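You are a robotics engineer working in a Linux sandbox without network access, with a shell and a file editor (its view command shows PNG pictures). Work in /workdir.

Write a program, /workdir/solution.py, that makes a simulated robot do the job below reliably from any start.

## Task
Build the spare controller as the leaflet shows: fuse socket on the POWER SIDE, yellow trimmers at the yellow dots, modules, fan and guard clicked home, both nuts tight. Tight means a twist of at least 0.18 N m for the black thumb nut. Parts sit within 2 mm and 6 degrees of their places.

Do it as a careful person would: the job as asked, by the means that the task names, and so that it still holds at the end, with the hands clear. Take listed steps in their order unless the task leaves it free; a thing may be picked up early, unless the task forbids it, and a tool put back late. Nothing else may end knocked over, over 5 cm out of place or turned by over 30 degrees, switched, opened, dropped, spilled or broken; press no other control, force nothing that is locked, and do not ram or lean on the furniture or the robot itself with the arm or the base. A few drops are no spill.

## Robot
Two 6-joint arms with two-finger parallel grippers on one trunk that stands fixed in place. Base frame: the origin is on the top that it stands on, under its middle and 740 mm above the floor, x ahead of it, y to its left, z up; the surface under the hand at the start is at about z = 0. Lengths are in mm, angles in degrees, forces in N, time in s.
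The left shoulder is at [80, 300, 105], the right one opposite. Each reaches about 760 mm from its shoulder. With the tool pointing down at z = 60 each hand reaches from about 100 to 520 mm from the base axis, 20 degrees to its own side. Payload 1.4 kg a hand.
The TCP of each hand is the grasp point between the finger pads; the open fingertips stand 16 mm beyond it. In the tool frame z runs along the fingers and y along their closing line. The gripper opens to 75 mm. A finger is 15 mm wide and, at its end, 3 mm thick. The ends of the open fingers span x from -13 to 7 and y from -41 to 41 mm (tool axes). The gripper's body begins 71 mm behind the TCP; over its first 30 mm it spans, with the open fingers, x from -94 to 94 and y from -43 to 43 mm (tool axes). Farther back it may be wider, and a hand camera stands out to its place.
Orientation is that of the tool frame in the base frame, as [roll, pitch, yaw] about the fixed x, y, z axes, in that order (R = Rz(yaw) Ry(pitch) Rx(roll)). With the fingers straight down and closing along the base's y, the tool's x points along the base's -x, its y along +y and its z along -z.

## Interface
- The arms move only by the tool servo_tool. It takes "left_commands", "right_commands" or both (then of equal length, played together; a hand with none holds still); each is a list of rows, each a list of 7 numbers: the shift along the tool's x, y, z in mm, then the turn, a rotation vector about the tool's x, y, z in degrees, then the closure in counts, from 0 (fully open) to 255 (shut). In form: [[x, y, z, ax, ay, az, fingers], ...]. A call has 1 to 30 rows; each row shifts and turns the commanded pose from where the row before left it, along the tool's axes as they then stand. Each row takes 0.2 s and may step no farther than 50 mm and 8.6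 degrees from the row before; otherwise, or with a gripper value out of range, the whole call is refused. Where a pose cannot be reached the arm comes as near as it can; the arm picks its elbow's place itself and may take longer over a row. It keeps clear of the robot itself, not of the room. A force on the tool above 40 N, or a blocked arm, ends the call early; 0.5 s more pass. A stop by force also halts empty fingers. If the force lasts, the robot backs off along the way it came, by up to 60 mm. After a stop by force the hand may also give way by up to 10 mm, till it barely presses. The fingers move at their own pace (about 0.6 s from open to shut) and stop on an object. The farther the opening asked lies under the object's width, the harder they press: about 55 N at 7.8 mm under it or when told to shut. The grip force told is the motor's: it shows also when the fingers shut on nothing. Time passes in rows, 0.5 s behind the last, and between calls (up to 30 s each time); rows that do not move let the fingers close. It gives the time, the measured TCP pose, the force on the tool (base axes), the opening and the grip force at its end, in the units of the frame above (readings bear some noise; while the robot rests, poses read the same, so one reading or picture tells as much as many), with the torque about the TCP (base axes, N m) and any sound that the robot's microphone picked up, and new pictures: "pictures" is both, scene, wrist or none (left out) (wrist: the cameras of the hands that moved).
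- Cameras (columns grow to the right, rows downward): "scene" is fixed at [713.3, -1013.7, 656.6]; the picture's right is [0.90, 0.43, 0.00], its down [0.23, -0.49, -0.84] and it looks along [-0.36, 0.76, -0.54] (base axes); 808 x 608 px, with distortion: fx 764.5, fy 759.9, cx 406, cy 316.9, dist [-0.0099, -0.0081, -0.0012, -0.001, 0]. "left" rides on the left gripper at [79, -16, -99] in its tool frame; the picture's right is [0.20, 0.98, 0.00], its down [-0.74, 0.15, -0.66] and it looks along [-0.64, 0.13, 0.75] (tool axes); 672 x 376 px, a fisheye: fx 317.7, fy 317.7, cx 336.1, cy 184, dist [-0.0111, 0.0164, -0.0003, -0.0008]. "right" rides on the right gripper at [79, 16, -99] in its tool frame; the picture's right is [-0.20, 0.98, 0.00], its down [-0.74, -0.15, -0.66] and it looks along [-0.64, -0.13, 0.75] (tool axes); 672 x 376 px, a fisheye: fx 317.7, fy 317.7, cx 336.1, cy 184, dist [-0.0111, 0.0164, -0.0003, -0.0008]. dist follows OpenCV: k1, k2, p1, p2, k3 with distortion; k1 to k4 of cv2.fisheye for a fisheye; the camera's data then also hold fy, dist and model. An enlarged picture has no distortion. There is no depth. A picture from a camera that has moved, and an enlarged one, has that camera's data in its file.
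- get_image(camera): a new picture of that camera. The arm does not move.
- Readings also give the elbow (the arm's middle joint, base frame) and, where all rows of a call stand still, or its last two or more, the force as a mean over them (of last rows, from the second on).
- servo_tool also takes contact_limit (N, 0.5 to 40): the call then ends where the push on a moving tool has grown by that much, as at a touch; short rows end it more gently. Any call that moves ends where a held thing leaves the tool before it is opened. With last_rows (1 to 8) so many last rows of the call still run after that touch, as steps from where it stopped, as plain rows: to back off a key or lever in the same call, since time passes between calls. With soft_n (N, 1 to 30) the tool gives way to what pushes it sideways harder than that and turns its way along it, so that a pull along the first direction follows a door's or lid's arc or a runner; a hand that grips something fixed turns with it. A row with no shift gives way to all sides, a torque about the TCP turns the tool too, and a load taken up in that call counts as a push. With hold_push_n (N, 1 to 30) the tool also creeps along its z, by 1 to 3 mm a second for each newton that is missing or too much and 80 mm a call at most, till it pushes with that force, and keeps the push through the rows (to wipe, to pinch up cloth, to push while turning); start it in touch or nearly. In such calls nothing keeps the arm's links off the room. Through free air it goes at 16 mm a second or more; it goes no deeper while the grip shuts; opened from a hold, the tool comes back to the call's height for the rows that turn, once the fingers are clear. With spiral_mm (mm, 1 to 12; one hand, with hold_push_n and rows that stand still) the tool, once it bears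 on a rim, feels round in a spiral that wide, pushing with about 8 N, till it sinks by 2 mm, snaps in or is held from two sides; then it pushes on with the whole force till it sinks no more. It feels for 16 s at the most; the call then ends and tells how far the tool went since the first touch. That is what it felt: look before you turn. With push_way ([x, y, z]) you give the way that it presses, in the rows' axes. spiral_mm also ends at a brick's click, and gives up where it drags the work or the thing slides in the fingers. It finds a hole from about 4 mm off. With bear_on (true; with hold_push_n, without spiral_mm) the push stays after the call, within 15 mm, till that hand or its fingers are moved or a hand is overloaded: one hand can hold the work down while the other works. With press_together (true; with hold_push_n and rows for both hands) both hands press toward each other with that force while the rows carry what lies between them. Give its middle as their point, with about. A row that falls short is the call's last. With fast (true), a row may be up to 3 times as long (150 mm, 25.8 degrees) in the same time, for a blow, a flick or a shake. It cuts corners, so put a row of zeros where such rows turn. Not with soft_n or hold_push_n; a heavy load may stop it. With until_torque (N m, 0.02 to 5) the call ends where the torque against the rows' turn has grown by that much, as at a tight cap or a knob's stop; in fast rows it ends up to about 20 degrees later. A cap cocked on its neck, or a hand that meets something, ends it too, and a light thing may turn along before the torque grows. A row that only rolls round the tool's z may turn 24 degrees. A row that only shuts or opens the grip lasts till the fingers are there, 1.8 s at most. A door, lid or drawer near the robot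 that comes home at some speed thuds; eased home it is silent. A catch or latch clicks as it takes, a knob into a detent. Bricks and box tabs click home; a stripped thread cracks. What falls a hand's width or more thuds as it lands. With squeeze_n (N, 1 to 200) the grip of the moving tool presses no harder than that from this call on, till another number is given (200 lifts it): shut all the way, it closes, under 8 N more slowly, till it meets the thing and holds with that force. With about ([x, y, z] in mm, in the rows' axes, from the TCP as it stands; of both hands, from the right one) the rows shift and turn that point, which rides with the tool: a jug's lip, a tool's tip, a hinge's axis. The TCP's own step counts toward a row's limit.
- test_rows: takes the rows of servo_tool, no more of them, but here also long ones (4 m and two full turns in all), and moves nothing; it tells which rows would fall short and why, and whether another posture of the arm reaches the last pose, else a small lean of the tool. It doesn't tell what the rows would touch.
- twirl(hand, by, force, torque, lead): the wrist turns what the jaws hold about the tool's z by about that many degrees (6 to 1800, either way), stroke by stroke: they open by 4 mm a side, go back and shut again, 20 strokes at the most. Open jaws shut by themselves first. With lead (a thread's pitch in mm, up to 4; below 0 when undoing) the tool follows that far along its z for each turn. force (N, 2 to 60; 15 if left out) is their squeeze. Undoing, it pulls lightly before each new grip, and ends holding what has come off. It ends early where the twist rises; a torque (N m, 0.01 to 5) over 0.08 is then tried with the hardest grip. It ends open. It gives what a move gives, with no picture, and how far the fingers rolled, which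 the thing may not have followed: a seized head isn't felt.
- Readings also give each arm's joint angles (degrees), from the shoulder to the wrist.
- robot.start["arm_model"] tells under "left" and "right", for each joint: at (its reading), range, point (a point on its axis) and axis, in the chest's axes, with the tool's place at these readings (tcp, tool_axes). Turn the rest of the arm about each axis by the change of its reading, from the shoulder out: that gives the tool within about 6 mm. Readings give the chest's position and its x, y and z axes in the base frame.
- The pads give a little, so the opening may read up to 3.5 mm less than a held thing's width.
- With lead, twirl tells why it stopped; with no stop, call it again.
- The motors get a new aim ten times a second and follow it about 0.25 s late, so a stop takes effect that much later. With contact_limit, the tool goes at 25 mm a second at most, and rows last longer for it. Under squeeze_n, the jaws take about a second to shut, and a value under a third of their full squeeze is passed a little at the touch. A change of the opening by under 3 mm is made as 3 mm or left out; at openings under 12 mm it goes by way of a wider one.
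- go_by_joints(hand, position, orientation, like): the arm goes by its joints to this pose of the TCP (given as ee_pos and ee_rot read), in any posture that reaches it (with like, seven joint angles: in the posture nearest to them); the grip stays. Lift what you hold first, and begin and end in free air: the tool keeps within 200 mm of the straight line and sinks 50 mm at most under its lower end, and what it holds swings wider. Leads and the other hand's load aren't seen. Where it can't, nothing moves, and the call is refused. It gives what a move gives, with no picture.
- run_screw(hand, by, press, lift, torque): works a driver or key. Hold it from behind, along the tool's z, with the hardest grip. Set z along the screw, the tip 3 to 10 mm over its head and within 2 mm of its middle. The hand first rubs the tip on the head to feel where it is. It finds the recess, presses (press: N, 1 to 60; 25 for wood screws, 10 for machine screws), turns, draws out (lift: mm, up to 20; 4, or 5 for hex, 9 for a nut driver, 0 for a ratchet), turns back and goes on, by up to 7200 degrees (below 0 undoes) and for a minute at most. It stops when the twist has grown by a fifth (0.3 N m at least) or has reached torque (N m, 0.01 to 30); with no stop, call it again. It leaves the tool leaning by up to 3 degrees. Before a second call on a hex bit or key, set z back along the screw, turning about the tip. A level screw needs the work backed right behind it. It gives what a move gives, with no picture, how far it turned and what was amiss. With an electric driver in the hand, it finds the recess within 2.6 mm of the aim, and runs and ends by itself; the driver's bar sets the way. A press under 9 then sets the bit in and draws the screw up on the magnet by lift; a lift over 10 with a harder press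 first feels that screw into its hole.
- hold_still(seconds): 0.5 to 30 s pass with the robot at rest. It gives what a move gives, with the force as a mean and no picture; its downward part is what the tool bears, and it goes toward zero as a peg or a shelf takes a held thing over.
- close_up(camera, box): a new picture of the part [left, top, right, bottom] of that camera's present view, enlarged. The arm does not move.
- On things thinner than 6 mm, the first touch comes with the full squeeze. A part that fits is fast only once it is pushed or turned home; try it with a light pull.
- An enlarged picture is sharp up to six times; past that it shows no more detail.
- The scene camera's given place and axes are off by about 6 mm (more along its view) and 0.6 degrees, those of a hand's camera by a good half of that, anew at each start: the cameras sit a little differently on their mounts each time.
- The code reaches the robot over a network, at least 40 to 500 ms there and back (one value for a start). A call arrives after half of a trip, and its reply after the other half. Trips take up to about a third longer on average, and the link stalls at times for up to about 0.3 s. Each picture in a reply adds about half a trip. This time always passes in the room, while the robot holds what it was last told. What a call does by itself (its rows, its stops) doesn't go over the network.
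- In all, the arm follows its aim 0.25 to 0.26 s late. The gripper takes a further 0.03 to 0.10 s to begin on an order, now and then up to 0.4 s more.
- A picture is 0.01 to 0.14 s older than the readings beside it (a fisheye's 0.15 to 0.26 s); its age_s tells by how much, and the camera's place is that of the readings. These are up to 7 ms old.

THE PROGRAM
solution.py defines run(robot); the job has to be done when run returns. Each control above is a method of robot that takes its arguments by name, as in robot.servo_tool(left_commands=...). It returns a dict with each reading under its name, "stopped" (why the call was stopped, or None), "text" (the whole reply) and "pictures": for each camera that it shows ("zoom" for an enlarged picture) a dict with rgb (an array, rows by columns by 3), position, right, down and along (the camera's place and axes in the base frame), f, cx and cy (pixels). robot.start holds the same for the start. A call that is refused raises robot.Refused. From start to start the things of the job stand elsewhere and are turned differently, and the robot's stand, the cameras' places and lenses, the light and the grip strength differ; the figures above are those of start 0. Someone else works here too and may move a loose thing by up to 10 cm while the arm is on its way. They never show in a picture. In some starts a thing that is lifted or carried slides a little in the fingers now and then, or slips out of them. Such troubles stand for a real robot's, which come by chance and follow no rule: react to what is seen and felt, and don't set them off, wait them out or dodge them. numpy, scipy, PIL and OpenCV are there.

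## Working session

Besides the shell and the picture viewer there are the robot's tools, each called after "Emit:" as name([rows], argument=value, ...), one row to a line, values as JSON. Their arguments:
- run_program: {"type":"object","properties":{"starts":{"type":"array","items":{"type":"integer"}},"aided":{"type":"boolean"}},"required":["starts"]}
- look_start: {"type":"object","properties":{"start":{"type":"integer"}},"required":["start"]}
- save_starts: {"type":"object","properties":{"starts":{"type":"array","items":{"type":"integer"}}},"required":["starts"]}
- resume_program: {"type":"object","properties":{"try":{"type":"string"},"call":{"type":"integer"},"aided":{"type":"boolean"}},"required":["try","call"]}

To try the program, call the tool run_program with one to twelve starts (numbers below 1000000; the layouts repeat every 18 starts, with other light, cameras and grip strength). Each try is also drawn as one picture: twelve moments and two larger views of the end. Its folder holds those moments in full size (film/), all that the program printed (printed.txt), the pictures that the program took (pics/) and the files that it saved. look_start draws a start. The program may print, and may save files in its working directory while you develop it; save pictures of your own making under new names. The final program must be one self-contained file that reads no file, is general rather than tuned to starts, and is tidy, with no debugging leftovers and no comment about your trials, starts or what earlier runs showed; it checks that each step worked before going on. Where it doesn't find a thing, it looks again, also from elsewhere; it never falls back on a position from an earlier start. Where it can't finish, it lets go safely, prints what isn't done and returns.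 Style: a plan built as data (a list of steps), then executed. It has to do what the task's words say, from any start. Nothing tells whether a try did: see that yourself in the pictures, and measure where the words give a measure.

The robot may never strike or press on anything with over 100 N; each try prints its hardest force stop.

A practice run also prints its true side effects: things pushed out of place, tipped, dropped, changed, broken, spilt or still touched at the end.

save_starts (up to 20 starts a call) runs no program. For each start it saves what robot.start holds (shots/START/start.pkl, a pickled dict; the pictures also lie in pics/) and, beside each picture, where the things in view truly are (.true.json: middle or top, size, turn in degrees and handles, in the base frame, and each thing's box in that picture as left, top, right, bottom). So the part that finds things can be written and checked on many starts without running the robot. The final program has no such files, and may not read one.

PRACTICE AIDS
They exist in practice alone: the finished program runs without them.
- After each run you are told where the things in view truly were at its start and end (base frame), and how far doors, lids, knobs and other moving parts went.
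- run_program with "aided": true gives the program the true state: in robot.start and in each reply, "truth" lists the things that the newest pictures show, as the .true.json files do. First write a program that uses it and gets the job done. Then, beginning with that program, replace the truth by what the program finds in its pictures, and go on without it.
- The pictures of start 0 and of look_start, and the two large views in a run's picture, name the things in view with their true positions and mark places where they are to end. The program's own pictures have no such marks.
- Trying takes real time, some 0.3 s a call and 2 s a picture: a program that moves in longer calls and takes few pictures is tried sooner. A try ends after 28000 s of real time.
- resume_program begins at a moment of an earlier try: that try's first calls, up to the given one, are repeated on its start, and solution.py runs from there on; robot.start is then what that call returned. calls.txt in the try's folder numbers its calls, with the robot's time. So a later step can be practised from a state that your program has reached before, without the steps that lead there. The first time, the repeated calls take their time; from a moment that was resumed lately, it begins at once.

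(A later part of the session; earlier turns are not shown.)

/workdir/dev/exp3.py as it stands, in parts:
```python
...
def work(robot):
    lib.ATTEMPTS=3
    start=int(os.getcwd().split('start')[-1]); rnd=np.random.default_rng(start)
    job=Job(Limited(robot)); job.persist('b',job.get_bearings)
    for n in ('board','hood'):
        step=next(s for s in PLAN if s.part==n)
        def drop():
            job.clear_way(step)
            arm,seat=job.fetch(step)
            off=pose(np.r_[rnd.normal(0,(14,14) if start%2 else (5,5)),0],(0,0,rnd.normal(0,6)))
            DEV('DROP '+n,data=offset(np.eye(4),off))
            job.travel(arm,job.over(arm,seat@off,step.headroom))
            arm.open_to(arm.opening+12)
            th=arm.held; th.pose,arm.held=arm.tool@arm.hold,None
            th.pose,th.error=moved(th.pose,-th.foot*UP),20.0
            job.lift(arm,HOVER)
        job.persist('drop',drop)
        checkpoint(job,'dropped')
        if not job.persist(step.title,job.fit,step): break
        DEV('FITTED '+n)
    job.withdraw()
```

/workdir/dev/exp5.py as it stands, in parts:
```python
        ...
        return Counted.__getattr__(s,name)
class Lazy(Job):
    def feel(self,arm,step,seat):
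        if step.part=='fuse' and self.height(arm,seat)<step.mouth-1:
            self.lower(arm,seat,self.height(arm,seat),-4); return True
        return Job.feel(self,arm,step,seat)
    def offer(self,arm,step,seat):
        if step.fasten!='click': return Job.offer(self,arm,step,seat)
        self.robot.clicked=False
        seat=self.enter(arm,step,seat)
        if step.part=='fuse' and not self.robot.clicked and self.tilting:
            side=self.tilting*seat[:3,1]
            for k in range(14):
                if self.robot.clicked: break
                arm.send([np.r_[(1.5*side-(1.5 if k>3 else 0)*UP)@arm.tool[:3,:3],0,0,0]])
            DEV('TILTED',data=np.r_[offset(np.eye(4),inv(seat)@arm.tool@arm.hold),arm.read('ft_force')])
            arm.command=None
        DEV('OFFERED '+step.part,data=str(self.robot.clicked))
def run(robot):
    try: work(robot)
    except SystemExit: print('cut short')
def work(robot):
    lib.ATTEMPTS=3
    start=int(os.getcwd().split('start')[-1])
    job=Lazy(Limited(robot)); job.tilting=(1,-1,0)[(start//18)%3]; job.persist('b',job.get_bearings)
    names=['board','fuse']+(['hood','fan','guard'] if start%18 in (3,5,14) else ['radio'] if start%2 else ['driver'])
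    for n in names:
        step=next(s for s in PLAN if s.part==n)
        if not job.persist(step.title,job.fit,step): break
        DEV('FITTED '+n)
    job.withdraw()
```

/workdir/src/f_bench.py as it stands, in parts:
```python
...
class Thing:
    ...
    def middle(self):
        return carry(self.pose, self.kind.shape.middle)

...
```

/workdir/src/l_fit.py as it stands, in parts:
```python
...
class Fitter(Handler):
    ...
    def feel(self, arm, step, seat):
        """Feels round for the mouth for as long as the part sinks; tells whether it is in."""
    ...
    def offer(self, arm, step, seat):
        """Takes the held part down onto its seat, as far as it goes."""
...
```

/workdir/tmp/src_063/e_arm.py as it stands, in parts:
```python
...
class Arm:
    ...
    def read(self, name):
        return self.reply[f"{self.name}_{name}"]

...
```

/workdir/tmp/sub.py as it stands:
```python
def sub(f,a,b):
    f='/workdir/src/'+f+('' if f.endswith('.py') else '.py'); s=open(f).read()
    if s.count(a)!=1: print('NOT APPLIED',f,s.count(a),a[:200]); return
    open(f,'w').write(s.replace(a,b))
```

Emit:
run_program(starts=[3,6,22,28,23,14,20,42])

```text
start 3: the program ran to its end; ended at 244 s after 104 calls; force stops 0; side effects: none; picture: runs/064_start3/film.png
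truly, at the start (base frame, mm): circuit board middle [105.0, 568.0, 10.0], turned -6.0 degrees; blue hood middle [404.0, 720.0, 23.0], turned -71.0 degrees; motor driver middle [164.0, 317.0, 8.0], turned 135.0 degrees; motor driver middle [445.0, 112.0, 8.0], turned -136.0 degrees; motor driver middle [479.0, 258.0, 8.0], turned -130.0 degrees; motor driver middle [165.0, 52.0, 8.0], turned -112.0 degrees; red fuse middle [134.0, 428.0, 4.0], turned 90.0 degrees; terminal block middle [309.0, 381.0, 16.0], turned 76.0 degrees; radio module middle [182.0, 239.0, 8.0], turned -28.0 degrees; black fan middle [432.0, 337.0, 10.0], turned 70.0 degrees; white fan guard middle [389.0, 193.0, 5.0], turned 84.0 degrees; black thumb nut middle [433.0, 526.0, 8.0], turned -2.0 degrees; black thumb nut middle [429.0, 469.0, 8.0], turned 171.0 degrees; routed sign board middle [295.0, -400.0, 9.0], turned -90.0 degrees; o-shaped letter middle [430.0, -135.0, 9.0], turned -70.0 degrees; e-shaped letter middle [345.0, -135.0, 9.0], turned -115.0 degrees
truly, at the end (base frame, mm): circuit board middle [106.0, 571.0, 10.0], turned -6.0 degrees; blue hood middle [404.0, 720.0, 23.0], turned -71.0 degrees; motor driver middle [164.0, 317.0, 8.0], turned 135.0 degrees; motor driver middle [445.0, 112.0, 8.0], turned -136.0 degrees; motor driver middle [479.0, 258.0, 8.0], turned -130.0 degrees; motor driver middle [137.0, 254.0, 8.0], turned 169.0 degrees; red fuse middle [134.0, 428.0, 4.0], turned 90.0 degrees; terminal block middle [-37.0, 583.0, 7.0], turned 160.0 degrees; radio module middle [182.0, 239.0, 8.0], turned -28.0 degrees; black fan middle [432.0, 337.0, 10.0], turned 70.0 degrees; white fan guard middle [389.0, 193.0, 5.0], turned 84.0 degrees; black thumb nut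 middle [433.0, 526.0, 8.0], turned -2.0 degrees; black thumb nut middle [429.0, 469.0, 8.0], turned 171.0 degrees
board: Can't pickle <class '<run_path>.Lazy'>: import of module '<run_path>' failed
board: index 657 is out of bounds for axis 1 with size 1
board: index 658 is out of bounds for axis 1 with size 1

start 6: the program ran to its end; ended at 383 s after 154 calls; force stops 0; side effects: none; picture: runs/064_start6/film.png
truly, at the start (base frame, mm): circuit board middle [159.0, 655.0, 10.0], turned -82.0 degrees; blue hood middle [414.0, 862.0, 23.0], turned 74.0 degrees; motor driver middle [419.0, 338.0, 8.0], turned 144.0 degrees; motor driver middle [378.0, 264.0, 8.0], turned -99.0 degrees; motor driver middle [383.0, 555.0, 8.0], turned -51.0 degrees; motor driver middle [280.0, 500.0, 12.0], turned 84.0 degrees; motor driver middle [373.0, 139.0, 8.0], turned -50.0 degrees; red fuse middle [104.0, 430.0, 4.0], turned 59.0 degrees; terminal block middle [465.0, 621.0, 7.0], turned -151.0 degrees; radio module middle [205.0, 180.0, 8.0], turned 169.0 degrees; black fan middle [376.0, 419.0, 10.0], turned -69.0 degrees; white fan guard middle [478.0, 200.0, 5.0], turned 88.0 degrees; black thumb nut middle [389.0, 613.0, 8.0], turned 41.0 degrees; black thumb nut middle [474.0, 510.0, 8.0], turned 98.0 degrees; routed sign board middle [295.0, -300.0, 9.0], turned -90.0 degrees; leaflet middle [599.0, -300.0, 133.0], turned -90.0 degrees
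truly, at the end (base frame, mm): circuit board middle [161.0, 659.0, 10.0], turned -82.0 degrees; blue hood middle [414.0, 862.0, 23.0], turned 74.0 degrees; motor driver middle [419.0, 338.0, 8.0], turned 144.0 degrees; motor driver middle [378.0, 264.0, 8.0], turned -99.0 degrees; motor driver middle [383.0, 555.0, 8.0], turned -51.0 degrees; motor driver middle [183.0, 479.0, 8.0], turned 161.0 degrees; motor driver middle [373.0, 139.0, 8.0], turned -50.0 degrees; red fuse middle [104.0, 430.0, 4.0], turned 59.0 degrees; terminal block middle [465.0, 621.0, 7.0], turned -151.0 degrees; radio module middle [205.0, 180.0, 8.0], turned 169.0 degrees; black fan middle [376.0, 419.0, 10.0], turned -69.0 degrees; white fan guard middle [478.0, 200.0, 5.0], turned 88.0 degrees; black thumb nut middle [389.0, 613.0, 8.0], turned 41.0 degrees; black thumb nut middle [474.0, 510.0, 8.0], turned 98.0 degrees
board: Can't pickle <class '<run_path>.Lazy'>: import of module '<run_path>' failed
board: index 686 is out of bounds for axis 1 with size 1
board: index 686 is out of bounds for axis 1 with size 1

start 22: the program ran to its end; ended at 182 s after 81 calls; force stops 0; side effects: none; picture: runs/064_start22/film.png
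truly, at the start (base frame, mm): circuit board middle [188.0, 641.0, 17.0], turned -11.0 degrees; blue hood middle [478.0, 805.0, 23.0], turned -124.0 degrees; motor driver middle [468.0, 49.0, 8.0], turned 97.0 degrees; motor driver middle [395.0, 161.0, 8.0], turned 31.0 degrees; motor driver middle [459.0, 431.0, 8.0], turned 134.0 degrees; motor driver middle [451.0, 149.0, 8.0], turned -44.0 degrees; motor driver middle [266.0, 443.0, 14.0], turned -23.0 degrees; red fuse middle [177.0, 248.0, 4.0], turned 36.0 degrees; terminal block middle [406.0, 415.0, 7.0], turned 132.0 degrees; black fan middle [381.0, 252.0, 10.0], turned 121.0 degrees; white fan guard middle [489.0, 165.0, 5.0], turned -79.0 degrees; black thumb nut middle [342.0, 636.0, 8.0], turned 79.0 degrees; black thumb nut middle [448.0, 310.0, 8.0], turned -173.0 degrees; routed sign board middle [295.0, -400.0, 9.0], turned -90.0 degrees; o-shaped letter middle [430.0, -135.0, 9.0], turned -70.0 degrees; e-shaped letter middle [345.0, -135.0, 9.0], turned -115.0 degrees
truly, at the end (base frame, mm): circuit board middle [187.0, 643.0, 17.0], turned -11.0 degrees; blue hood middle [478.0, 805.0, 23.0], turned -124.0 degrees; motor driver middle [468.0, 49.0, 8.0], turned 97.0 degrees; motor driver middle [395.0, 161.0, 8.0], turned 31.0 degrees; motor driver middle [459.0, 431.0, 8.0], turned 134.0 degrees; motor driver middle [451.0, 149.0, 8.0], turned -44.0 degrees; motor driver middle [173.0, 466.0, 8.0], turned -73.0 degrees; red fuse middle [177.0, 248.0, 4.0], turned 36.0 degrees; terminal block middle [406.0, 415.0, 7.0], turned 132.0 degrees; radio module middle [150.0, 176.0, 8.0], turned 127.0 degrees; black fan middle [381.0, 252.0, 10.0], turned 121.0 degrees; white fan guard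 middle [489.0, 165.0, 5.0], turned -79.0 degrees; black thumb nut middle [342.0, 636.0, 8.0], turned 79.0 degrees; black thumb nut middle [448.0, 310.0, 8.0], turned -173.0 degrees
board: Can't pickle <class '<run_path>.Lazy'>: import of module '<run_path>' failed
board: index 714 is out of bounds for axis 1 with size 1
board: index 714 is out of bounds for axis 1 with size 1

start 28: the program ran to its end; ended at 207 s after 94 calls; force stops 0; side effects: none; picture: runs/064_start28/film.png
truly, at the start (base frame, mm): circuit board middle [306.0, 707.0, 15.0], turned 91.0 degrees; blue hood middle [472.0, 662.0, 23.0], turned -127.0 degrees; motor driver middle [218.0, 181.0, 8.0], turned -75.0 degrees; motor driver middle [559.0, 39.0, 8.0], turned 113.0 degrees; motor driver middle [277.0, 300.0, 12.0], turned 39.0 degrees; motor driver middle [401.0, 134.0, 8.0], turned 149.0 degrees; motor driver middle [195.0, 7.0, 8.0], turned 140.0 degrees; red fuse middle [230.0, 242.0, 4.0], turned -11.0 degrees; terminal block middle [406.0, 281.0, 7.0], turned 169.0 degrees; radio module middle [168.0, 101.0, 8.0], turned 58.0 degrees; black fan middle [436.0, 207.0, 10.0], turned 172.0 degrees; white fan guard middle [393.0, 34.0, 5.0], turned 98.0 degrees; black thumb nut middle [416.0, 496.0, 8.0], turned -156.0 degrees; black thumb nut middle [464.0, 320.0, 8.0], turned 21.0 degrees; o-shaped letter middle [430.0, -235.0, 9.0], turned -70.0 degrees; e-shaped letter middle [345.0, -235.0, 9.0], turned -115.0 degrees
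truly, at the end (base frame, mm): circuit board middle [308.0, 711.0, 15.0], turned 91.0 degrees; blue hood middle [472.0, 662.0, 23.0], turned -127.0 degrees; motor driver middle [218.0, 181.0, 8.0], turned -75.0 degrees; motor driver middle [559.0, 39.0, 8.0], turned 113.0 degrees; motor driver middle [367.0, 495.0, 8.0], turned -175.0 degrees; motor driver middle [401.0, 134.0, 8.0], turned 149.0 degrees; motor driver middle [195.0, 7.0, 8.0], turned 140.0 degrees; red fuse middle [230.0, 242.0, 4.0], turned -11.0 degrees; terminal block middle [406.0, 281.0, 7.0], turned 169.0 degrees; radio module middle [168.0, 101.0, 8.0], turned 58.0 degrees; black fan middle [436.0, 207.0, 10.0], turned 172.0 degrees; white fan guard middle [393.0, 34.0, 5.0], turned 98.0 degrees; black thumb nut middle [416.0, 496.0, 8.0], turned -156.0 degrees; black thumb nut middle [464.0, 320.0, 8.0], turned 21.0 degrees
board: the driver is not where it was
board: Can't pickle <class '<run_path>.Lazy'>: import of module '<run_path>' failed
board: index 773 is out of bounds for axis 1 with size 1

start 23: the program ran to its end; ended at 311 s after 119 calls; force stops 0; side effects: none; picture: runs/064_start23/film.png
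truly, at the start (base frame, mm): circuit board middle [264.0, 391.0, 16.0], turned 106.0 degrees; blue hood middle [475.0, 376.0, 23.0], turned 6.0 degrees; motor driver middle [126.0, -244.0, 8.0], turned -168.0 degrees; motor driver middle [192.0, 124.0, 8.0], turned -67.0 degrees; motor driver middle [574.0, -273.0, 8.0], turned -57.0 degrees; motor driver middle [145.0, -20.0, 8.0], turned -90.0 degrees; motor driver middle [570.0, -200.0, 8.0], turned -74.0 degrees; red fuse middle [204.0, -108.0, 4.0], turned 108.0 degrees; terminal block middle [309.0, -318.0, 7.0], turned -177.0 degrees; radio module middle [153.0, -183.0, 8.0], turned -106.0 degrees; black fan middle [453.0, -76.0, 10.0], turned -30.0 degrees; white fan guard middle [402.0, -179.0, 5.0], turned 89.0 degrees; black thumb nut middle [395.0, 165.0, 8.0], turned 166.0 degrees; black thumb nut middle [392.0, 74.0, 8.0], turned -78.0 degrees; t-shaped letter middle [345.0, -455.0, 9.0], turned 175.0 degrees; l-shaped letter middle [260.0, -455.0, 9.0], turned 80.0 degrees
truly, at the end (base frame, mm): circuit board middle [107.0, 96.0, 10.0], turned 114.0 degrees; blue hood middle [475.0, 376.0, 23.0], turned 6.0 degrees; motor driver middle [126.0, -244.0, 8.0], turned -168.0 degrees; motor driver middle [192.0, 124.0, 8.0], turned -67.0 degrees; motor driver middle [574.0, -273.0, 8.0], turned -57.0 degrees; motor driver middle [145.0, -20.0, 8.0], turned -90.0 degrees; motor driver middle [570.0, -200.0, 8.0], turned -74.0 degrees; red fuse middle [204.0, -108.0, 4.0], turned 108.0 degrees; terminal block middle [309.0, -318.0, 7.0], turned -177.0 degrees; radio module middle [153.0, -183.0, 8.0], turned -106.0 degrees; black fan middle [453.0, -76.0, 10.0], turned -30.0 degrees; white fan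 guard middle [402.0, -179.0, 5.0], turned 89.0 degrees; black thumb nut middle [395.0, 165.0, 8.0], turned 166.0 degrees; black thumb nut middle [392.0, 74.0, 8.0], turned -78.0 degrees
board: Can't pickle <class '<run_path>.Lazy'>: import of module '<run_path>' failed
board: index 579 is out of bounds for axis 1 with size 1
board: index 579 is out of bounds for axis 1 with size 1

start 14: the program ran to its end; ended at 337 s after 123 calls; force stops 0; side effects: none; picture: runs/064_start14/film.png
truly, at the start (base frame, mm): circuit board middle [103.0, -90.0, 17.0], turned -162.0 degrees; blue hood middle [260.0, 125.0, 23.0], turned -171.0 degrees; motor driver middle [362.0, -113.0, 8.0], turned -66.0 degrees; motor driver middle [501.0, -565.0, 8.0], turned -64.0 degrees; motor driver middle [403.0, -551.0, 8.0], turned -137.0 degrees; motor driver middle [448.0, -376.0, 8.0], turned -61.0 degrees; motor driver middle [694.0, -363.0, 8.0], turned -62.0 degrees; red fuse middle [273.0, -441.0, 4.0], turned -2.0 degrees; terminal block middle [542.0, -238.0, 7.0], turned -94.0 degrees; radio module middle [543.0, -650.0, 8.0], turned 176.0 degrees; black fan middle [621.0, -259.0, 10.0], turned 63.0 degrees; white fan guard middle [725.0, -443.0, 5.0], turned 79.0 degrees; black thumb nut middle [486.0, -215.0, 8.0], turned 41.0 degrees; black thumb nut middle [494.0, -307.0, 8.0], turned 121.0 degrees; leaflet middle [611.0, -26.0, 133.0], turned -45.0 degrees
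truly, at the end (base frame, mm): circuit board middle [279.0, -360.0, 10.0], turned 179.0 degrees; blue hood middle [260.0, 125.0, 23.0], turned -171.0 degrees; motor driver middle [362.0, -113.0, 8.0], turned -66.0 degrees; motor driver middle [501.0, -565.0, 8.0], turned -64.0 degrees; motor driver middle [403.0, -551.0, 8.0], turned -137.0 degrees; motor driver middle [448.0, -376.0, 8.0], turned -61.0 degrees; motor driver middle [694.0, -363.0, 8.0], turned -62.0 degrees; red fuse middle [273.0, -441.0, 4.0], turned -2.0 degrees; terminal block middle [542.0, -238.0, 7.0], turned -94.0 degrees; radio module middle [543.0, -650.0, 8.0], turned 176.0 degrees; black fan middle [621.0, -259.0, 10.0], turned 63.0 degrees; white fan guard middle [725.0, -443.0, 5.0], turned 79.0 degrees; black thumb nut middle [486.0, -215.0, 8.0], turned 41.0 degrees; black thumb nut middle [494.0, -307.0, 8.0], turned 121.0 degrees
board: the board is not where it was
board: Can't pickle <class '<run_path>.Lazy'>: import of module '<run_path>' failed
board: index 769 is out of bounds for axis 1 with size 1

start 20: the program ran to its end; ended at 192 s after 80 calls; force stops 0; side effects: none; picture: runs/064_start20/film.png
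truly, at the start (base frame, mm): circuit board middle [143.0, -91.0, 16.0], turned 161.0 degrees; blue hood middle [296.0, 50.0, 23.0], turned -52.0 degrees; motor driver middle [429.0, -450.0, 8.0], turned 23.0 degrees; motor driver middle [671.0, -261.0, 8.0], turned 119.0 degrees; motor driver middle [651.0, -349.0, 8.0], turned -81.0 degrees; motor driver middle [306.0, -196.0, 8.0], turned -9.0 degrees; motor driver middle [345.0, -298.0, 8.0], turned 34.0 degrees; red fuse middle [506.0, -180.0, 4.0], turned 121.0 degrees; terminal block middle [290.0, -271.0, 7.0], turned 2.0 degrees; radio module middle [511.0, -587.0, 8.0], turned 111.0 degrees; black fan middle [635.0, -211.0, 10.0], turned -153.0 degrees; white fan guard middle [682.0, -441.0, 5.0], turned -52.0 degrees; black thumb nut middle [419.0, -53.0, 8.0], turned -29.0 degrees; black thumb nut middle [577.0, -123.0, 8.0], turned 17.0 degrees; leaflet middle [617.0, 36.0, 133.0], turned -46.0 degrees; l-shaped letter middle [718.0, -562.0, 9.0], turned 125.0 degrees
truly, at the end (base frame, mm): circuit board middle [264.0, -361.0, 10.0], turned 140.0 degrees; blue hood middle [296.0, 50.0, 23.0], turned -52.0 degrees; motor driver middle [429.0, -450.0, 8.0], turned 23.0 degrees; motor driver middle [671.0, -261.0, 8.0], turned 119.0 degrees; motor driver middle [651.0, -349.0, 8.0], turned -81.0 degrees; motor driver middle [306.0, -196.0, 8.0], turned -9.0 degrees; motor driver middle [345.0, -298.0, 8.0], turned 34.0 degrees; red fuse middle [506.0, -180.0, 4.0], turned 121.0 degrees; terminal block middle [290.0, -271.0, 7.0], turned 2.0 degrees; radio module middle [511.0, -587.0, 8.0], turned 111.0 degrees; black fan middle [635.0, -211.0, 10.0], turned -153.0 degrees; white fan guard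 middle [682.0, -441.0, 5.0], turned -52.0 degrees; black thumb nut middle [419.0, -53.0, 8.0], turned -29.0 degrees; black thumb nut middle [577.0, -123.0, 8.0], turned 17.0 degrees; leaflet middle [-192.0, 558.0, 133.0], turned -45.0 degrees; blue motor plate middle [-211.0, 298.0, 6.0], turned -49.0 degrees
board: Can't pickle <class '<run_path>.Lazy'>: import of module '<run_path>' failed
board: index 728 is out of bounds for axis 1 with size 1
board: index 728 is out of bounds for axis 1 with size 1

start 42: the program ran to its end; ended at 205 s after 83 calls; force stops 0; side effects: none; picture: runs/064_start42/film.png
truly, at the start (base frame, mm): circuit board middle [159.0, 655.0, 10.0], turned -82.0 degrees; blue hood middle [414.0, 862.0, 23.0], turned 74.0 degrees; motor driver middle [419.0, 338.0, 8.0], turned 144.0 degrees; motor driver middle [378.0, 264.0, 8.0], turned -99.0 degrees; motor driver middle [383.0, 555.0, 8.0], turned -51.0 degrees; motor driver middle [280.0, 500.0, 12.0], turned 84.0 degrees; motor driver middle [373.0, 139.0, 8.0], turned -50.0 degrees; red fuse middle [104.0, 430.0, 4.0], turned 59.0 degrees; terminal block middle [465.0, 621.0, 7.0], turned -151.0 degrees; radio module middle [205.0, 180.0, 8.0], turned 169.0 degrees; black fan middle [376.0, 419.0, 10.0], turned -69.0 degrees; white fan guard middle [478.0, 200.0, 5.0], turned 88.0 degrees; black thumb nut middle [389.0, 613.0, 8.0], turned 41.0 degrees; black thumb nut middle [474.0, 510.0, 8.0], turned 98.0 degrees; routed sign board middle [295.0, -300.0, 9.0], turned -90.0 degrees; leaflet middle [599.0, -300.0, 133.0], turned -90.0 degrees
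truly, at the end (base frame, mm): circuit board middle [160.0, 660.0, 10.0], turned -82.0 degrees; blue hood middle [414.0, 862.0, 23.0], turned 74.0 degrees; motor driver middle [419.0, 338.0, 8.0], turned 144.0 degrees; motor driver middle [378.0, 264.0, 8.0], turned -99.0 degrees; motor driver middle [383.0, 555.0, 8.0], turned -51.0 degrees; motor driver middle [314.0, 154.0, 8.0], turned -139.0 degrees; motor driver middle [373.0, 139.0, 8.0], turned -50.0 degrees; red fuse middle [104.0, 430.0, 4.0], turned 59.0 degrees; terminal block middle [465.0, 621.0, 7.0], turned -151.0 degrees; radio module middle [205.0, 180.0, 8.0], turned 169.0 degrees; black fan middle [376.0, 419.0, 10.0], turned -69.0 degrees; white fan guard middle [478.0, 200.0, 5.0], turned 88.0 degrees; black thumb nut middle [389.0, 613.0, 8.0], turned 41.0 degrees; black thumb nut middle [474.0, 510.0, 8.0], turned 98.0 degrees
board: Can't pickle <class '<run_path>.Lazy'>: import of module '<run_path>' failed
board: index 686 is out of bounds for axis 1 with size 1
board: index 687 is out of bounds for axis 1 with size 1
```

```bash
cd /workdir; grep -h " set down " runs/0[456]*/log.txt | sed 's/.*\[//; s/\]//' | awk '{print $1,$2}' | sort -n | head -8; grep -n "def stopover" -A34 src/h_plan.py; grep -n "within_station\|560" src/*.py
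```

```text
-60.8 683.6
-49.2 469.8
-48.6 521.1
-45.6 627.8
-39.8 613.
-31.4 634.5
-28.9 595.7
-23.5 596.5
279:    def stopover(self, pick):
280-        """The best pose in which to let go of the part as it is held."""
281-        hold, best, choice = pick.room.arm.hold, np.inf, None
282-        worths = np.split(self.worth, np.cumsum([len(frames) for frames in self.stops]))
283-        options = [(frames, worth, lean, lean_cost(lean, most))
284-                   for frames, worth, most in zip(self.stops, worths, self.leans)
285-                   for lean in sorted(range(-most - 2, most + 3), key=abs)]
286-        for drop, (frames, worth, lean, extra), turn in itertools.product((0, 2, 5, 10, 20), options, self.kind.turns):
287-            extra += drop / 3
288-            frames = frames @ turn @ inv(hold) @ spin(y=lean) @ hold
289-            frames[:, 2, 3] -= self.kind.foot(frames[0])
290-            tools = moved(frames @ inv(hold), drop * UP)
291-            if extra + 1 < best and tilt_of(tools[0]) < 68 and abs(tools[0, 2, 1]) < 0.3:
292-                costs = pick.room.costs(tools, pick.grip.width + 2 * GAP) + np.minimum(worth, 12) + extra
293-                if costs.min() < best:
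294-                    best, choice = costs.min(), moved(frames[costs.argmin()], drop * UP)
295-                    DEV("stopover", data=np.r_[lean, tilt_of(tools[0]), best, drop, choice[2, 2]], quiet=None)
296-        return choice
src/f_bench.py:147:    def within_station(self, point):
src/f_bench.py:149:        return point[0] > 0 and (not bases or norm(point[:2] - bases[0].middle[:2]) < 560)
src/f_bench.py:163:            if not self.within_station(point):
```

```bash
cd /workdir/tmp && python - <<'E'
from sub import sub
sub('f_bench','''        return point[0] > 0 and (not bases or norm(point[:2] - bases[0].middle[:2]) < 560)
''','''        return not bases or norm(point[:2] - bases[0].middle[:2]) < 560
''')
E
cd .. && python - <<'E'
s=open('dev/exp5.py').read()
s=s.replace('class Lazy(Job):\n','FEEL,OFFER=Job.feel,Job.offer\nif 1:\n').replace('Job.feel(self','FEEL(self').replace('Job.offer(self','OFFER(self').replace('def run(robot):','Job.feel,Job.offer=feel,offer\ndef run(robot):').replace('job=Lazy(','job=Job(')
open('dev/exp5.py','w').write(s)
E
python - <<'E'
import sys; sys.path.insert(0,'/workdir/dev')
import exp5,lib,pickle
print(lib.Job.feel, lib.Job.offer, lib.Job.__module__)
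E
cp dev/exp5.py solution.py; sed -n '/    def press/,/does not click home/p' src/l_fit.py
```

```text
<function feel at 0x7f10cebb8180> <function offer at 0x7f10b460fa60> lib
    def press(self, arm, step, thing):
        """Sets the shut fingers on a part, and steers its top over its place as they press, until it clicks."""
        host, height = self.bench.one(step.host), thing.kind.shape.corners[:, 2].max() + 1
        lean = height * thing.pose[:3, 2] * (1, 1, 0)
        tools = fingertip_on(carry(self.seat(step), height * UP), any_attitudes(self.random, 2000, 15))
        costs = Room(arm, self.bench.heights(arm, thing)).costs(tools, 0) + 0.02 * tilt_of(tools)
        tool = tools[np.argmin(costs + norm(np.nan_to_num(arm.solve(tools)) - arm.joints, axis=1) / 200)]
        arm.open_to(40, now=False)
        self.travel(arm, arm.above(tool, HOVER))
        tool = self.sight(arm, host, 6, (2, 0.7)) @ inv(host.pose) @ tool
        self.touch(arm, moved(tool, lean), depth=6)
        for _ in range(40):
            stray = (carry(arm.tool - tool, FINGER_TIP) + 0.3 * lean) * (1, 1, 0)
            DEV("poked", data=np.r_[stray[:2], (arm.tool - tool)[2, 3], lean[:2], arm.read("ft_force")])
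            if self.robot.clicked or arm.read("ft_force")[2] > PRESS_LIMIT:
                break
            if not arm.send([np.r_[-(0.6 * stray + 2.5 * UP) @ arm.tool[:3, :3], 0, 0, 0]]):
                break
        arm.relax()
        self.lift(arm, HOVER)

    def click(self, arm, step, thing):
        """Presses a part home, unless it has been heard to click already."""
        for _ in range(6):
            if not self.robot.clicked:
                self.check(arm, step, thing, step.mouth + 1)
                self.press(arm, step, thing)
        if not self.robot.clicked:
            raise Misfit(f"the {step.part} does not click home")
```

Emit:
run_program(starts=[3,6,22,28,23,14,20,42])

```text
start 3: the program ran to its end; ended at 734 s after 400 calls; force stops 0; side effects: none; picture: runs/065_start3/film.png
truly, at the start (base frame, mm): circuit board middle [105.0, 568.0, 10.0], turned -6.0 degrees; blue hood middle [404.0, 720.0, 23.0], turned -71.0 degrees; motor driver middle [164.0, 317.0, 8.0], turned 135.0 degrees; motor driver middle [445.0, 112.0, 8.0], turned -136.0 degrees; motor driver middle [479.0, 258.0, 8.0], turned -130.0 degrees; motor driver middle [165.0, 52.0, 8.0], turned -112.0 degrees; red fuse middle [134.0, 428.0, 4.0], turned 90.0 degrees; terminal block middle [309.0, 381.0, 16.0], turned 76.0 degrees; radio module middle [182.0, 239.0, 8.0], turned -28.0 degrees; black fan middle [432.0, 337.0, 10.0], turned 70.0 degrees; white fan guard middle [389.0, 193.0, 5.0], turned 84.0 degrees; black thumb nut middle [433.0, 526.0, 8.0], turned -2.0 degrees; black thumb nut middle [429.0, 469.0, 8.0], turned 171.0 degrees; routed sign board middle [295.0, -400.0, 9.0], turned -90.0 degrees; o-shaped letter middle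 [430.0, -135.0, 9.0], turned -70.0 degrees; e-shaped letter middle [345.0, -135.0, 9.0], turned -115.0 degrees
truly, at the end (base frame, mm): circuit board middle [294.0, 449.0, 20.0], turned -90.0 degrees; blue hood middle [296.0, 450.0, 39.0], turned -90.0 degrees; motor driver middle [164.0, 317.0, 8.0], turned 135.0 degrees; motor driver middle [445.0, 112.0, 8.0], turned -136.0 degrees; motor driver middle [479.0, 258.0, 8.0], turned -130.0 degrees; motor driver middle [137.0, 254.0, 8.0], turned 169.0 degrees; terminal block middle [53.0, 687.0, 7.0], turned 87.0 degrees; radio module middle [182.0, 239.0, 8.0], turned -28.0 degrees; black fan middle [296.0, 450.0, 61.0], turned 90.0 degrees; white fan guard middle [296.0, 450.0, 69.0], turned 180.0 degrees; black thumb nut middle [433.0, 526.0, 8.0], turned -2.0 degrees; black thumb nut middle [429.0, 469.0, 8.0], turned 171.0 degrees
board: the fingers missed the terminal block

start 6: the program ran to its end; ended at 964 s after 621 calls; force stops 0; side effects: wc driver2 is still touched; picture: runs/065_start6/film.png
truly, at the start (base frame, mm): circuit board middle [159.0, 655.0, 10.0], turned -82.0 degrees; blue hood middle [414.0, 862.0, 23.0], turned 74.0 degrees; motor driver middle [419.0, 338.0, 8.0], turned 144.0 degrees; motor driver middle [378.0, 264.0, 8.0], turned -99.0 degrees; motor driver middle [383.0, 555.0, 8.0], turned -51.0 degrees; motor driver middle [280.0, 500.0, 12.0], turned 84.0 degrees; motor driver middle [373.0, 139.0, 8.0], turned -50.0 degrees; red fuse middle [104.0, 430.0, 4.0], turned 59.0 degrees; terminal block middle [465.0, 621.0, 7.0], turned -151.0 degrees; radio module middle [205.0, 180.0, 8.0], turned 169.0 degrees; black fan middle [376.0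, 419.0, 10.0], turned -69.0 degrees; white fan guard middle [478.0, 200.0, 5.0], turned 88.0 degrees; black thumb nut middle [389.0, 613.0, 8.0], turned 41.0 degrees; black thumb nut middle [474.0, 510.0, 8.0], turned 98.0 degrees; routed sign board middle [295.0, -300.0, 9.0], turned -90.0 degrees; leaflet middle [599.0, -300.0, 133.0], turned -90.0 degrees
truly, at the end (base frame, mm): circuit board middle [295.0, 551.0, 20.0], turned -89.0 degrees; blue hood middle [414.0, 862.0, 23.0], turned 74.0 degrees; motor driver middle [419.0, 338.0, 8.0], turned 144.0 degrees; motor driver middle [378.0, 264.0, 8.0], turned -99.0 degrees; motor driver middle [322.0, 604.0, 25.0], turned -90.0 degrees; motor driver middle [145.0, 510.0, 8.0], turned -177.0 degrees; motor driver middle [373.0, 139.0, 8.0], turned -50.0 degrees; red fuse middle [262.0, 596.0, 23.0], turned 91.0 degrees; terminal block middle [465.0, 621.0, 7.0], turned -151.0 degrees; radio module middle [205.0, 180.0, 8.0], turned 169.0 degrees; black fan middle [376.0, 419.0, 10.0], turned -69.0 degrees; white fan guard middle [478.0, 200.0, 5.0], turned 88.0 degrees; black thumb nut middle [389.0, 613.0, 8.0], turned 41.0 degrees; black thumb nut middle [474.0, 510.0, 8.0], turned 98.0 degrees; leaflet middle [614.0, 550.0, 133.0], turned -90.0 degrees
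board: the left arm was stopped: stopped in row 6 (left hand): the held thing left the tool; the commanded pose is now the measured one
cut short

start 22: the program ran to its end; ended at 552 s after 281 calls; force stops 0; side effects: none; picture: runs/065_start22/film.png
truly, at the start (base frame, mm): circuit board middle [188.0, 641.0, 17.0], turned -11.0 degrees; blue hood middle [478.0, 805.0, 23.0], turned -124.0 degrees; motor driver middle [468.0, 49.0, 8.0], turned 97.0 degrees; motor driver middle [395.0, 161.0, 8.0], turned 31.0 degrees; motor driver middle [459.0, 431.0, 8.0], turned 134.0 degrees; motor driver middle [451.0, 149.0, 8.0], turned -44.0 degrees; motor driver middle [266.0, 443.0, 14.0], turned -23.0 degrees; red fuse middle [177.0, 248.0, 4.0], turned 36.0 degrees; terminal block middle [406.0, 415.0, 7.0], turned 132.0 degrees; black fan middle [381.0, 252.0, 10.0], turned 121.0 degrees; white fan guard middle [489.0, 165.0, 5.0], turned -79.0 degrees; black thumb nut middle [342.0, 636.0, 8.0], turned 79.0 degrees; black thumb nut middle [448.0, 310.0, 8.0], turned -173.0 degrees; routed sign board middle [295.0, -400.0, 9.0], turned -90.0 degrees; o-shaped letter middle [430.0, -135.0, 9.0], turned -70.0 degrees; e-shaped letter middle [345.0, -135.0, 9.0], turned -115.0 degrees
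truly, at the end (base frame, mm): circuit board middle [294.0, 449.0, 20.0], turned -90.0 degrees; blue hood middle [478.0, 805.0, 23.0], turned -124.0 degrees; motor driver middle [468.0, 49.0, 8.0], turned 97.0 degrees; motor driver middle [395.0, 161.0, 8.0], turned 31.0 degrees; motor driver middle [321.0, 501.0, 24.0], turned -90.0 degrees; motor driver middle [451.0, 149.0, 8.0], turned -44.0 degrees; motor driver middle [166.0, 526.0, 8.0], turned 175.0 degrees; red fuse middle [262.0, 495.0, 23.0], turned 89.0 degrees; terminal block middle [406.0, 415.0, 7.0], turned 132.0 degrees; radio module middle [150.0, 176.0, 8.0], turned 127.0 degrees; black fan middle [381.0, 252.0, 10.0], turned 121.0 degrees; white fan guard middle [489.0, 165.0, 5.0], turned -79.0 degrees; black thumb nut middle [342.0, 636.0, 8.0], turned 79.0 degrees; black thumb nut middle [448.0, 310.0, 8.0], turned -173.0 degrees
fuse: the left arm was stopped: stopped in row 6 (left hand): the held thing left the tool; the commanded pose is now the measured one

start 28: the program ran to its end; ended at 579 s after 314 calls; force stops 0; side effects: none; picture: runs/065_start28/film.png
truly, at the start (base frame, mm): circuit board middle [306.0, 707.0, 15.0], turned 91.0 degrees; blue hood middle [472.0, 662.0, 23.0], turned -127.0 degrees; motor driver middle [218.0, 181.0, 8.0], turned -75.0 degrees; motor driver middle [559.0, 39.0, 8.0], turned 113.0 degrees; motor driver middle [277.0, 300.0, 12.0], turned 39.0 degrees; motor driver middle [401.0, 134.0, 8.0], turned 149.0 degrees; motor driver middle [195.0, 7.0, 8.0], turned 140.0 degrees; red fuse middle [230.0, 242.0, 4.0], turned -11.0 degrees; terminal block middle [406.0, 281.0, 7.0], turned 169.0 degrees; radio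 module middle [168.0, 101.0, 8.0], turned 58.0 degrees; black fan middle [436.0, 207.0, 10.0], turned 172.0 degrees; white fan guard middle [393.0, 34.0, 5.0], turned 98.0 degrees; black thumb nut middle [416.0, 496.0, 8.0], turned -156.0 degrees; black thumb nut middle [464.0, 320.0, 8.0], turned 21.0 degrees; o-shaped letter middle [430.0, -235.0, 9.0], turned -70.0 degrees; e-shaped letter middle [345.0, -235.0, 9.0], turned -115.0 degrees
truly, at the end (base frame, mm): circuit board middle [295.0, 350.0, 20.0], turned -90.0 degrees; blue hood middle [472.0, 662.0, 23.0], turned -127.0 degrees; motor driver middle [218.0, 181.0, 8.0], turned -75.0 degrees; motor driver middle [559.0, 39.0, 8.0], turned 113.0 degrees; motor driver middle [321.0, 402.0, 24.0], turned -90.0 degrees; motor driver middle [401.0, 134.0, 8.0], turned 149.0 degrees; motor driver middle [195.0, 7.0, 8.0], turned 140.0 degrees; red fuse middle [262.0, 396.0, 23.0], turned 91.0 degrees; terminal block middle [406.0, 281.0, 7.0], turned 169.0 degrees; radio module middle [168.0, 101.0, 8.0], turned 58.0 degrees; black fan middle [436.0, 207.0, 10.0], turned 172.0 degrees; white fan guard middle [393.0, 34.0, 5.0], turned 98.0 degrees; black thumb nut middle [416.0, 496.0, 8.0], turned -156.0 degrees; black thumb nut middle [464.0, 320.0, 8.0], turned 21.0 degrees
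fuse: the fuse is not where it was

start 23: the program ran to its end; ended at 875 s after 427 calls; force stops 0; side effects: none; picture: runs/065_start23/film.png
truly, at the start (base frame, mm): circuit board middle [264.0, 391.0, 16.0], turned 106.0 degrees; blue hood middle [475.0, 376.0, 23.0], turned 6.0 degrees; motor driver middle [126.0, -244.0, 8.0], turned -168.0 degrees; motor driver middle [192.0, 124.0, 8.0], turned -67.0 degrees; motor driver middle [574.0, -273.0, 8.0], turned -57.0 degrees; motor driver middle [145.0, -20.0, 8.0], turned -90.0 degrees; motor driver middle [570.0, -200.0, 8.0], turned -74.0 degrees; red fuse middle [204.0, -108.0, 4.0], turned 108.0 degrees; terminal block middle [309.0, -318.0, 7.0], turned -177.0 degrees; radio module middle [153.0, -183.0, 8.0], turned -106.0 degrees; black fan middle [453.0, -76.0, 10.0], turned -30.0 degrees; white fan guard middle [402.0, -179.0, 5.0], turned 89.0 degrees; black thumb nut middle [395.0, 165.0, 8.0], turned 166.0 degrees; black thumb nut middle [392.0, 74.0, 8.0], turned -78.0 degrees; t-shaped letter middle [345.0, -455.0, 9.0], turned 175.0 degrees; l-shaped letter middle [260.0, -455.0, 9.0], turned 80.0 degrees
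truly, at the end (base frame, mm): circuit board middle [295.0, 50.0, 20.0], turned -90.0 degrees; blue hood middle [295.0, 49.0, 39.0], turned -90.0 degrees; motor driver middle [126.0, -244.0, 8.0], turned -168.0 degrees; motor driver middle [192.0, 124.0, 8.0], turned -67.0 degrees; motor driver middle [574.0, -273.0, 8.0], turned -57.0 degrees; motor driver middle [145.0, -20.0, 8.0], turned -90.0 degrees; motor driver middle [570.0, -200.0, 8.0], turned -74.0 degrees; terminal block middle [309.0, -318.0, 7.0], turned -177.0 degrees; radio module middle [153.0, -183.0, 8.0], turned -106.0 degrees; black fan middle [295.0, 49.0, 61.0], turned 0.0 degrees; white fan guard middle [295.0, 49.0, 69.0], turned 90.0 degrees; black thumb nut middle [395.0, 165.0, 8.0], turned 166.0 degrees; black thumb nut middle [392.0, 74.0, 8.0], turned -78.0 degrees

start 14: the program ran to its end; ended at 891 s after 411 calls; force stops 1, the hardest at 40 N; side effects: none; picture: runs/065_start14/film.png
truly, at the start (base frame, mm): circuit board middle [103.0, -90.0, 17.0], turned -162.0 degrees; blue hood middle [260.0, 125.0, 23.0], turned -171.0 degrees; motor driver middle [362.0, -113.0, 8.0], turned -66.0 degrees; motor driver middle [501.0, -565.0, 8.0], turned -64.0 degrees; motor driver middle [403.0, -551.0, 8.0], turned -137.0 degrees; motor driver middle [448.0, -376.0, 8.0], turned -61.0 degrees; motor driver middle [694.0, -363.0, 8.0], turned -62.0 degrees; red fuse middle [273.0, -441.0, 4.0], turned -2.0 degrees; terminal block middle [542.0, -238.0, 7.0], turned -94.0 degrees; radio module middle [543.0, -650.0, 8.0], turned 176.0 degrees; black fan middle [621.0, -259.0, 10.0], turned 63.0 degrees; white fan guard middle [725.0, -443.0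, 5.0], turned 79.0 degrees; black thumb nut middle [486.0, -215.0, 8.0], turned 41.0 degrees; black thumb nut middle [494.0, -307.0, 8.0], turned 121.0 degrees; leaflet middle [611.0, -26.0, 133.0], turned -45.0 degrees
truly, at the end (base frame, mm): circuit board middle [385.0, -251.0, 20.0], turned -45.0 degrees; blue hood middle [385.0, -250.0, 39.0], turned 135.0 degrees; motor driver middle [362.0, -113.0, 8.0], turned -66.0 degrees; motor driver middle [501.0, -565.0, 8.0], turned -64.0 degrees; motor driver middle [403.0, -551.0, 8.0], turned -137.0 degrees; motor driver middle [448.0, -376.0, 8.0], turned -61.0 degrees; motor driver middle [695.0, -351.0, 8.0], turned -78.0 degrees; terminal block middle [542.0, -238.0, 7.0], turned -94.0 degrees; radio module middle [543.0, -650.0, 8.0], turned 176.0 degrees; black fan middle [385.0, -250.0, 61.0], turned 135.0 degrees; white fan guard middle [385.0, -250.0, 69.0], turned -45.0 degrees; black thumb nut middle [486.0, -215.0, 8.0], turned 41.0 degrees; black thumb nut middle [494.0, -307.0, 8.0], turned 121.0 degrees
fuse: the fuse is not where it was

start 20: the program ran to its end; ended at 570 s after 281 calls; force stops 0; side effects: none; picture: runs/065_start20/film.png
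truly, at the start (base frame, mm): circuit board middle [143.0, -91.0, 16.0], turned 161.0 degrees; blue hood middle [296.0, 50.0, 23.0], turned -52.0 degrees; motor driver middle [429.0, -450.0, 8.0], turned 23.0 degrees; motor driver middle [671.0, -261.0, 8.0], turned 119.0 degrees; motor driver middle [651.0, -349.0, 8.0], turned -81.0 degrees; motor driver middle [306.0, -196.0, 8.0], turned -9.0 degrees; motor driver middle [345.0, -298.0, 8.0], turned 34.0 degrees; red fuse middle [506.0, -180.0, 4.0], turned 121.0 degrees; terminal block middle [290.0, -271.0, 7.0], turned 2.0 degrees; radio module middle [511.0, -587.0, 8.0], turned 111.0 degrees; black fan middle [635.0, -211.0, 10.0], turned -153.0 degrees; white fan guard middle [682.0, -441.0, 5.0], turned -52.0 degrees; black thumb nut middle [419.0, -53.0, 8.0], turned -29.0 degrees; black thumb nut middle [577.0, -123.0, 8.0], turned 17.0 degrees; leaflet middle [617.0, 36.0, 133.0], turned -46.0 degrees; l-shaped letter middle [718.0, -562.0, 9.0], turned 125.0 degrees
truly, at the end (base frame, mm): circuit board middle [385.0, -181.0, 20.0], turned -45.0 degrees; blue hood middle [296.0, 50.0, 23.0], turned -52.0 degrees; motor driver middle [429.0, -450.0, 8.0], turned 23.0 degrees; motor driver middle [671.0, -261.0, 8.0], turned 119.0 degrees; motor driver middle [651.0, -349.0, 8.0], turned -81.0 degrees; motor driver middle [367.0, -125.0, 24.0], turned -45.0 degrees; motor driver middle [362.0, -279.0, 8.0], turned 31.0 degrees; red fuse middle [328.0, -172.0, 23.0], turned -45.0 degrees; terminal block middle [290.0, -271.0, 7.0], turned 1.0 degrees; radio module middle [511.0, -587.0, 8.0], turned 111.0 degrees; black fan middle [635.0, -211.0, 10.0], turned -153.0 degrees; white fan guard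 middle [682.0, -441.0, 5.0], turned -52.0 degrees; black thumb nut middle [419.0, -53.0, 8.0], turned -29.0 degrees; black thumb nut middle [577.0, -123.0, 8.0], turned 17.0 degrees; leaflet middle [-192.0, 558.0, 133.0], turned -45.0 degrees; blue motor plate middle [-211.0, 298.0, 6.0], turned -49.0 degrees
board: the right arm was stopped: stopped in row 5 (right hand): the held thing left the tool; the commanded pose is now the measured one

start 42: the program ran to its end; ended at 977 s after 500 calls; force stops 0; side effects: none; picture: runs/065_start42/film.png
truly, at the start (base frame, mm): circuit board middle [159.0, 655.0, 10.0], turned -82.0 degrees; blue hood middle [414.0, 862.0, 23.0], turned 74.0 degrees; motor driver middle [419.0, 338.0, 8.0], turned 144.0 degrees; motor driver middle [378.0, 264.0, 8.0], turned -99.0 degrees; motor driver middle [383.0, 555.0, 8.0], turned -51.0 degrees; motor driver middle [280.0, 500.0, 12.0], turned 84.0 degrees; motor driver middle [373.0, 139.0, 8.0], turned -50.0 degrees; red fuse middle [104.0, 430.0, 4.0], turned 59.0 degrees; terminal block middle [465.0, 621.0, 7.0], turned -151.0 degrees; radio module middle [205.0, 180.0, 8.0], turned 169.0 degrees; black fan middle [376.0, 419.0, 10.0], turned -69.0 degrees; white fan guard middle [478.0, 200.0, 5.0], turned 88.0 degrees; black thumb nut middle [389.0, 613.0, 8.0], turned 41.0 degrees; black thumb nut middle [474.0, 510.0, 8.0], turned 98.0 degrees; routed sign board middle [295.0, -300.0, 9.0], turned -90.0 degrees; leaflet middle [599.0, -300.0, 133.0], turned -90.0 degrees
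truly, at the end (base frame, mm): circuit board middle [294.0, 549.0, 20.0], turned -90.0 degrees; blue hood middle [414.0, 862.0, 23.0], turned 74.0 degrees; motor driver middle [419.0, 338.0, 8.0], turned 144.0 degrees; motor driver middle [378.0, 264.0, 8.0], turned -99.0 degrees; motor driver middle [383.0, 555.0, 8.0], turned -51.0 degrees; motor driver middle [180.0, 522.0, 8.0], turned 155.0 degrees; motor driver middle [373.0, 139.0, 8.0], turned -50.0 degrees; red fuse middle [264.0, 597.0, 26.0], turned 91.0 degrees; terminal block middle [465.0, 621.0, 7.0], turned -151.0 degrees; radio module middle [205.0, 180.0, 8.0], turned 169.0 degrees; black fan middle [376.0, 419.0, 10.0], turned -69.0 degrees; white fan guard middle [478.0, 200.0, 5.0], turned 88.0 degrees; black thumb nut middle [389.0, 613.0, 8.0], turned 41.0 degrees; black thumb nut middle [474.0, 510.0, 8.0], turned 98.0 degrees
board: the driver is not where it was
fuse: the fuse does not sit in its place
fuse: the fuse does not sit in its place
fuse: the fuse does not sit in its place
```

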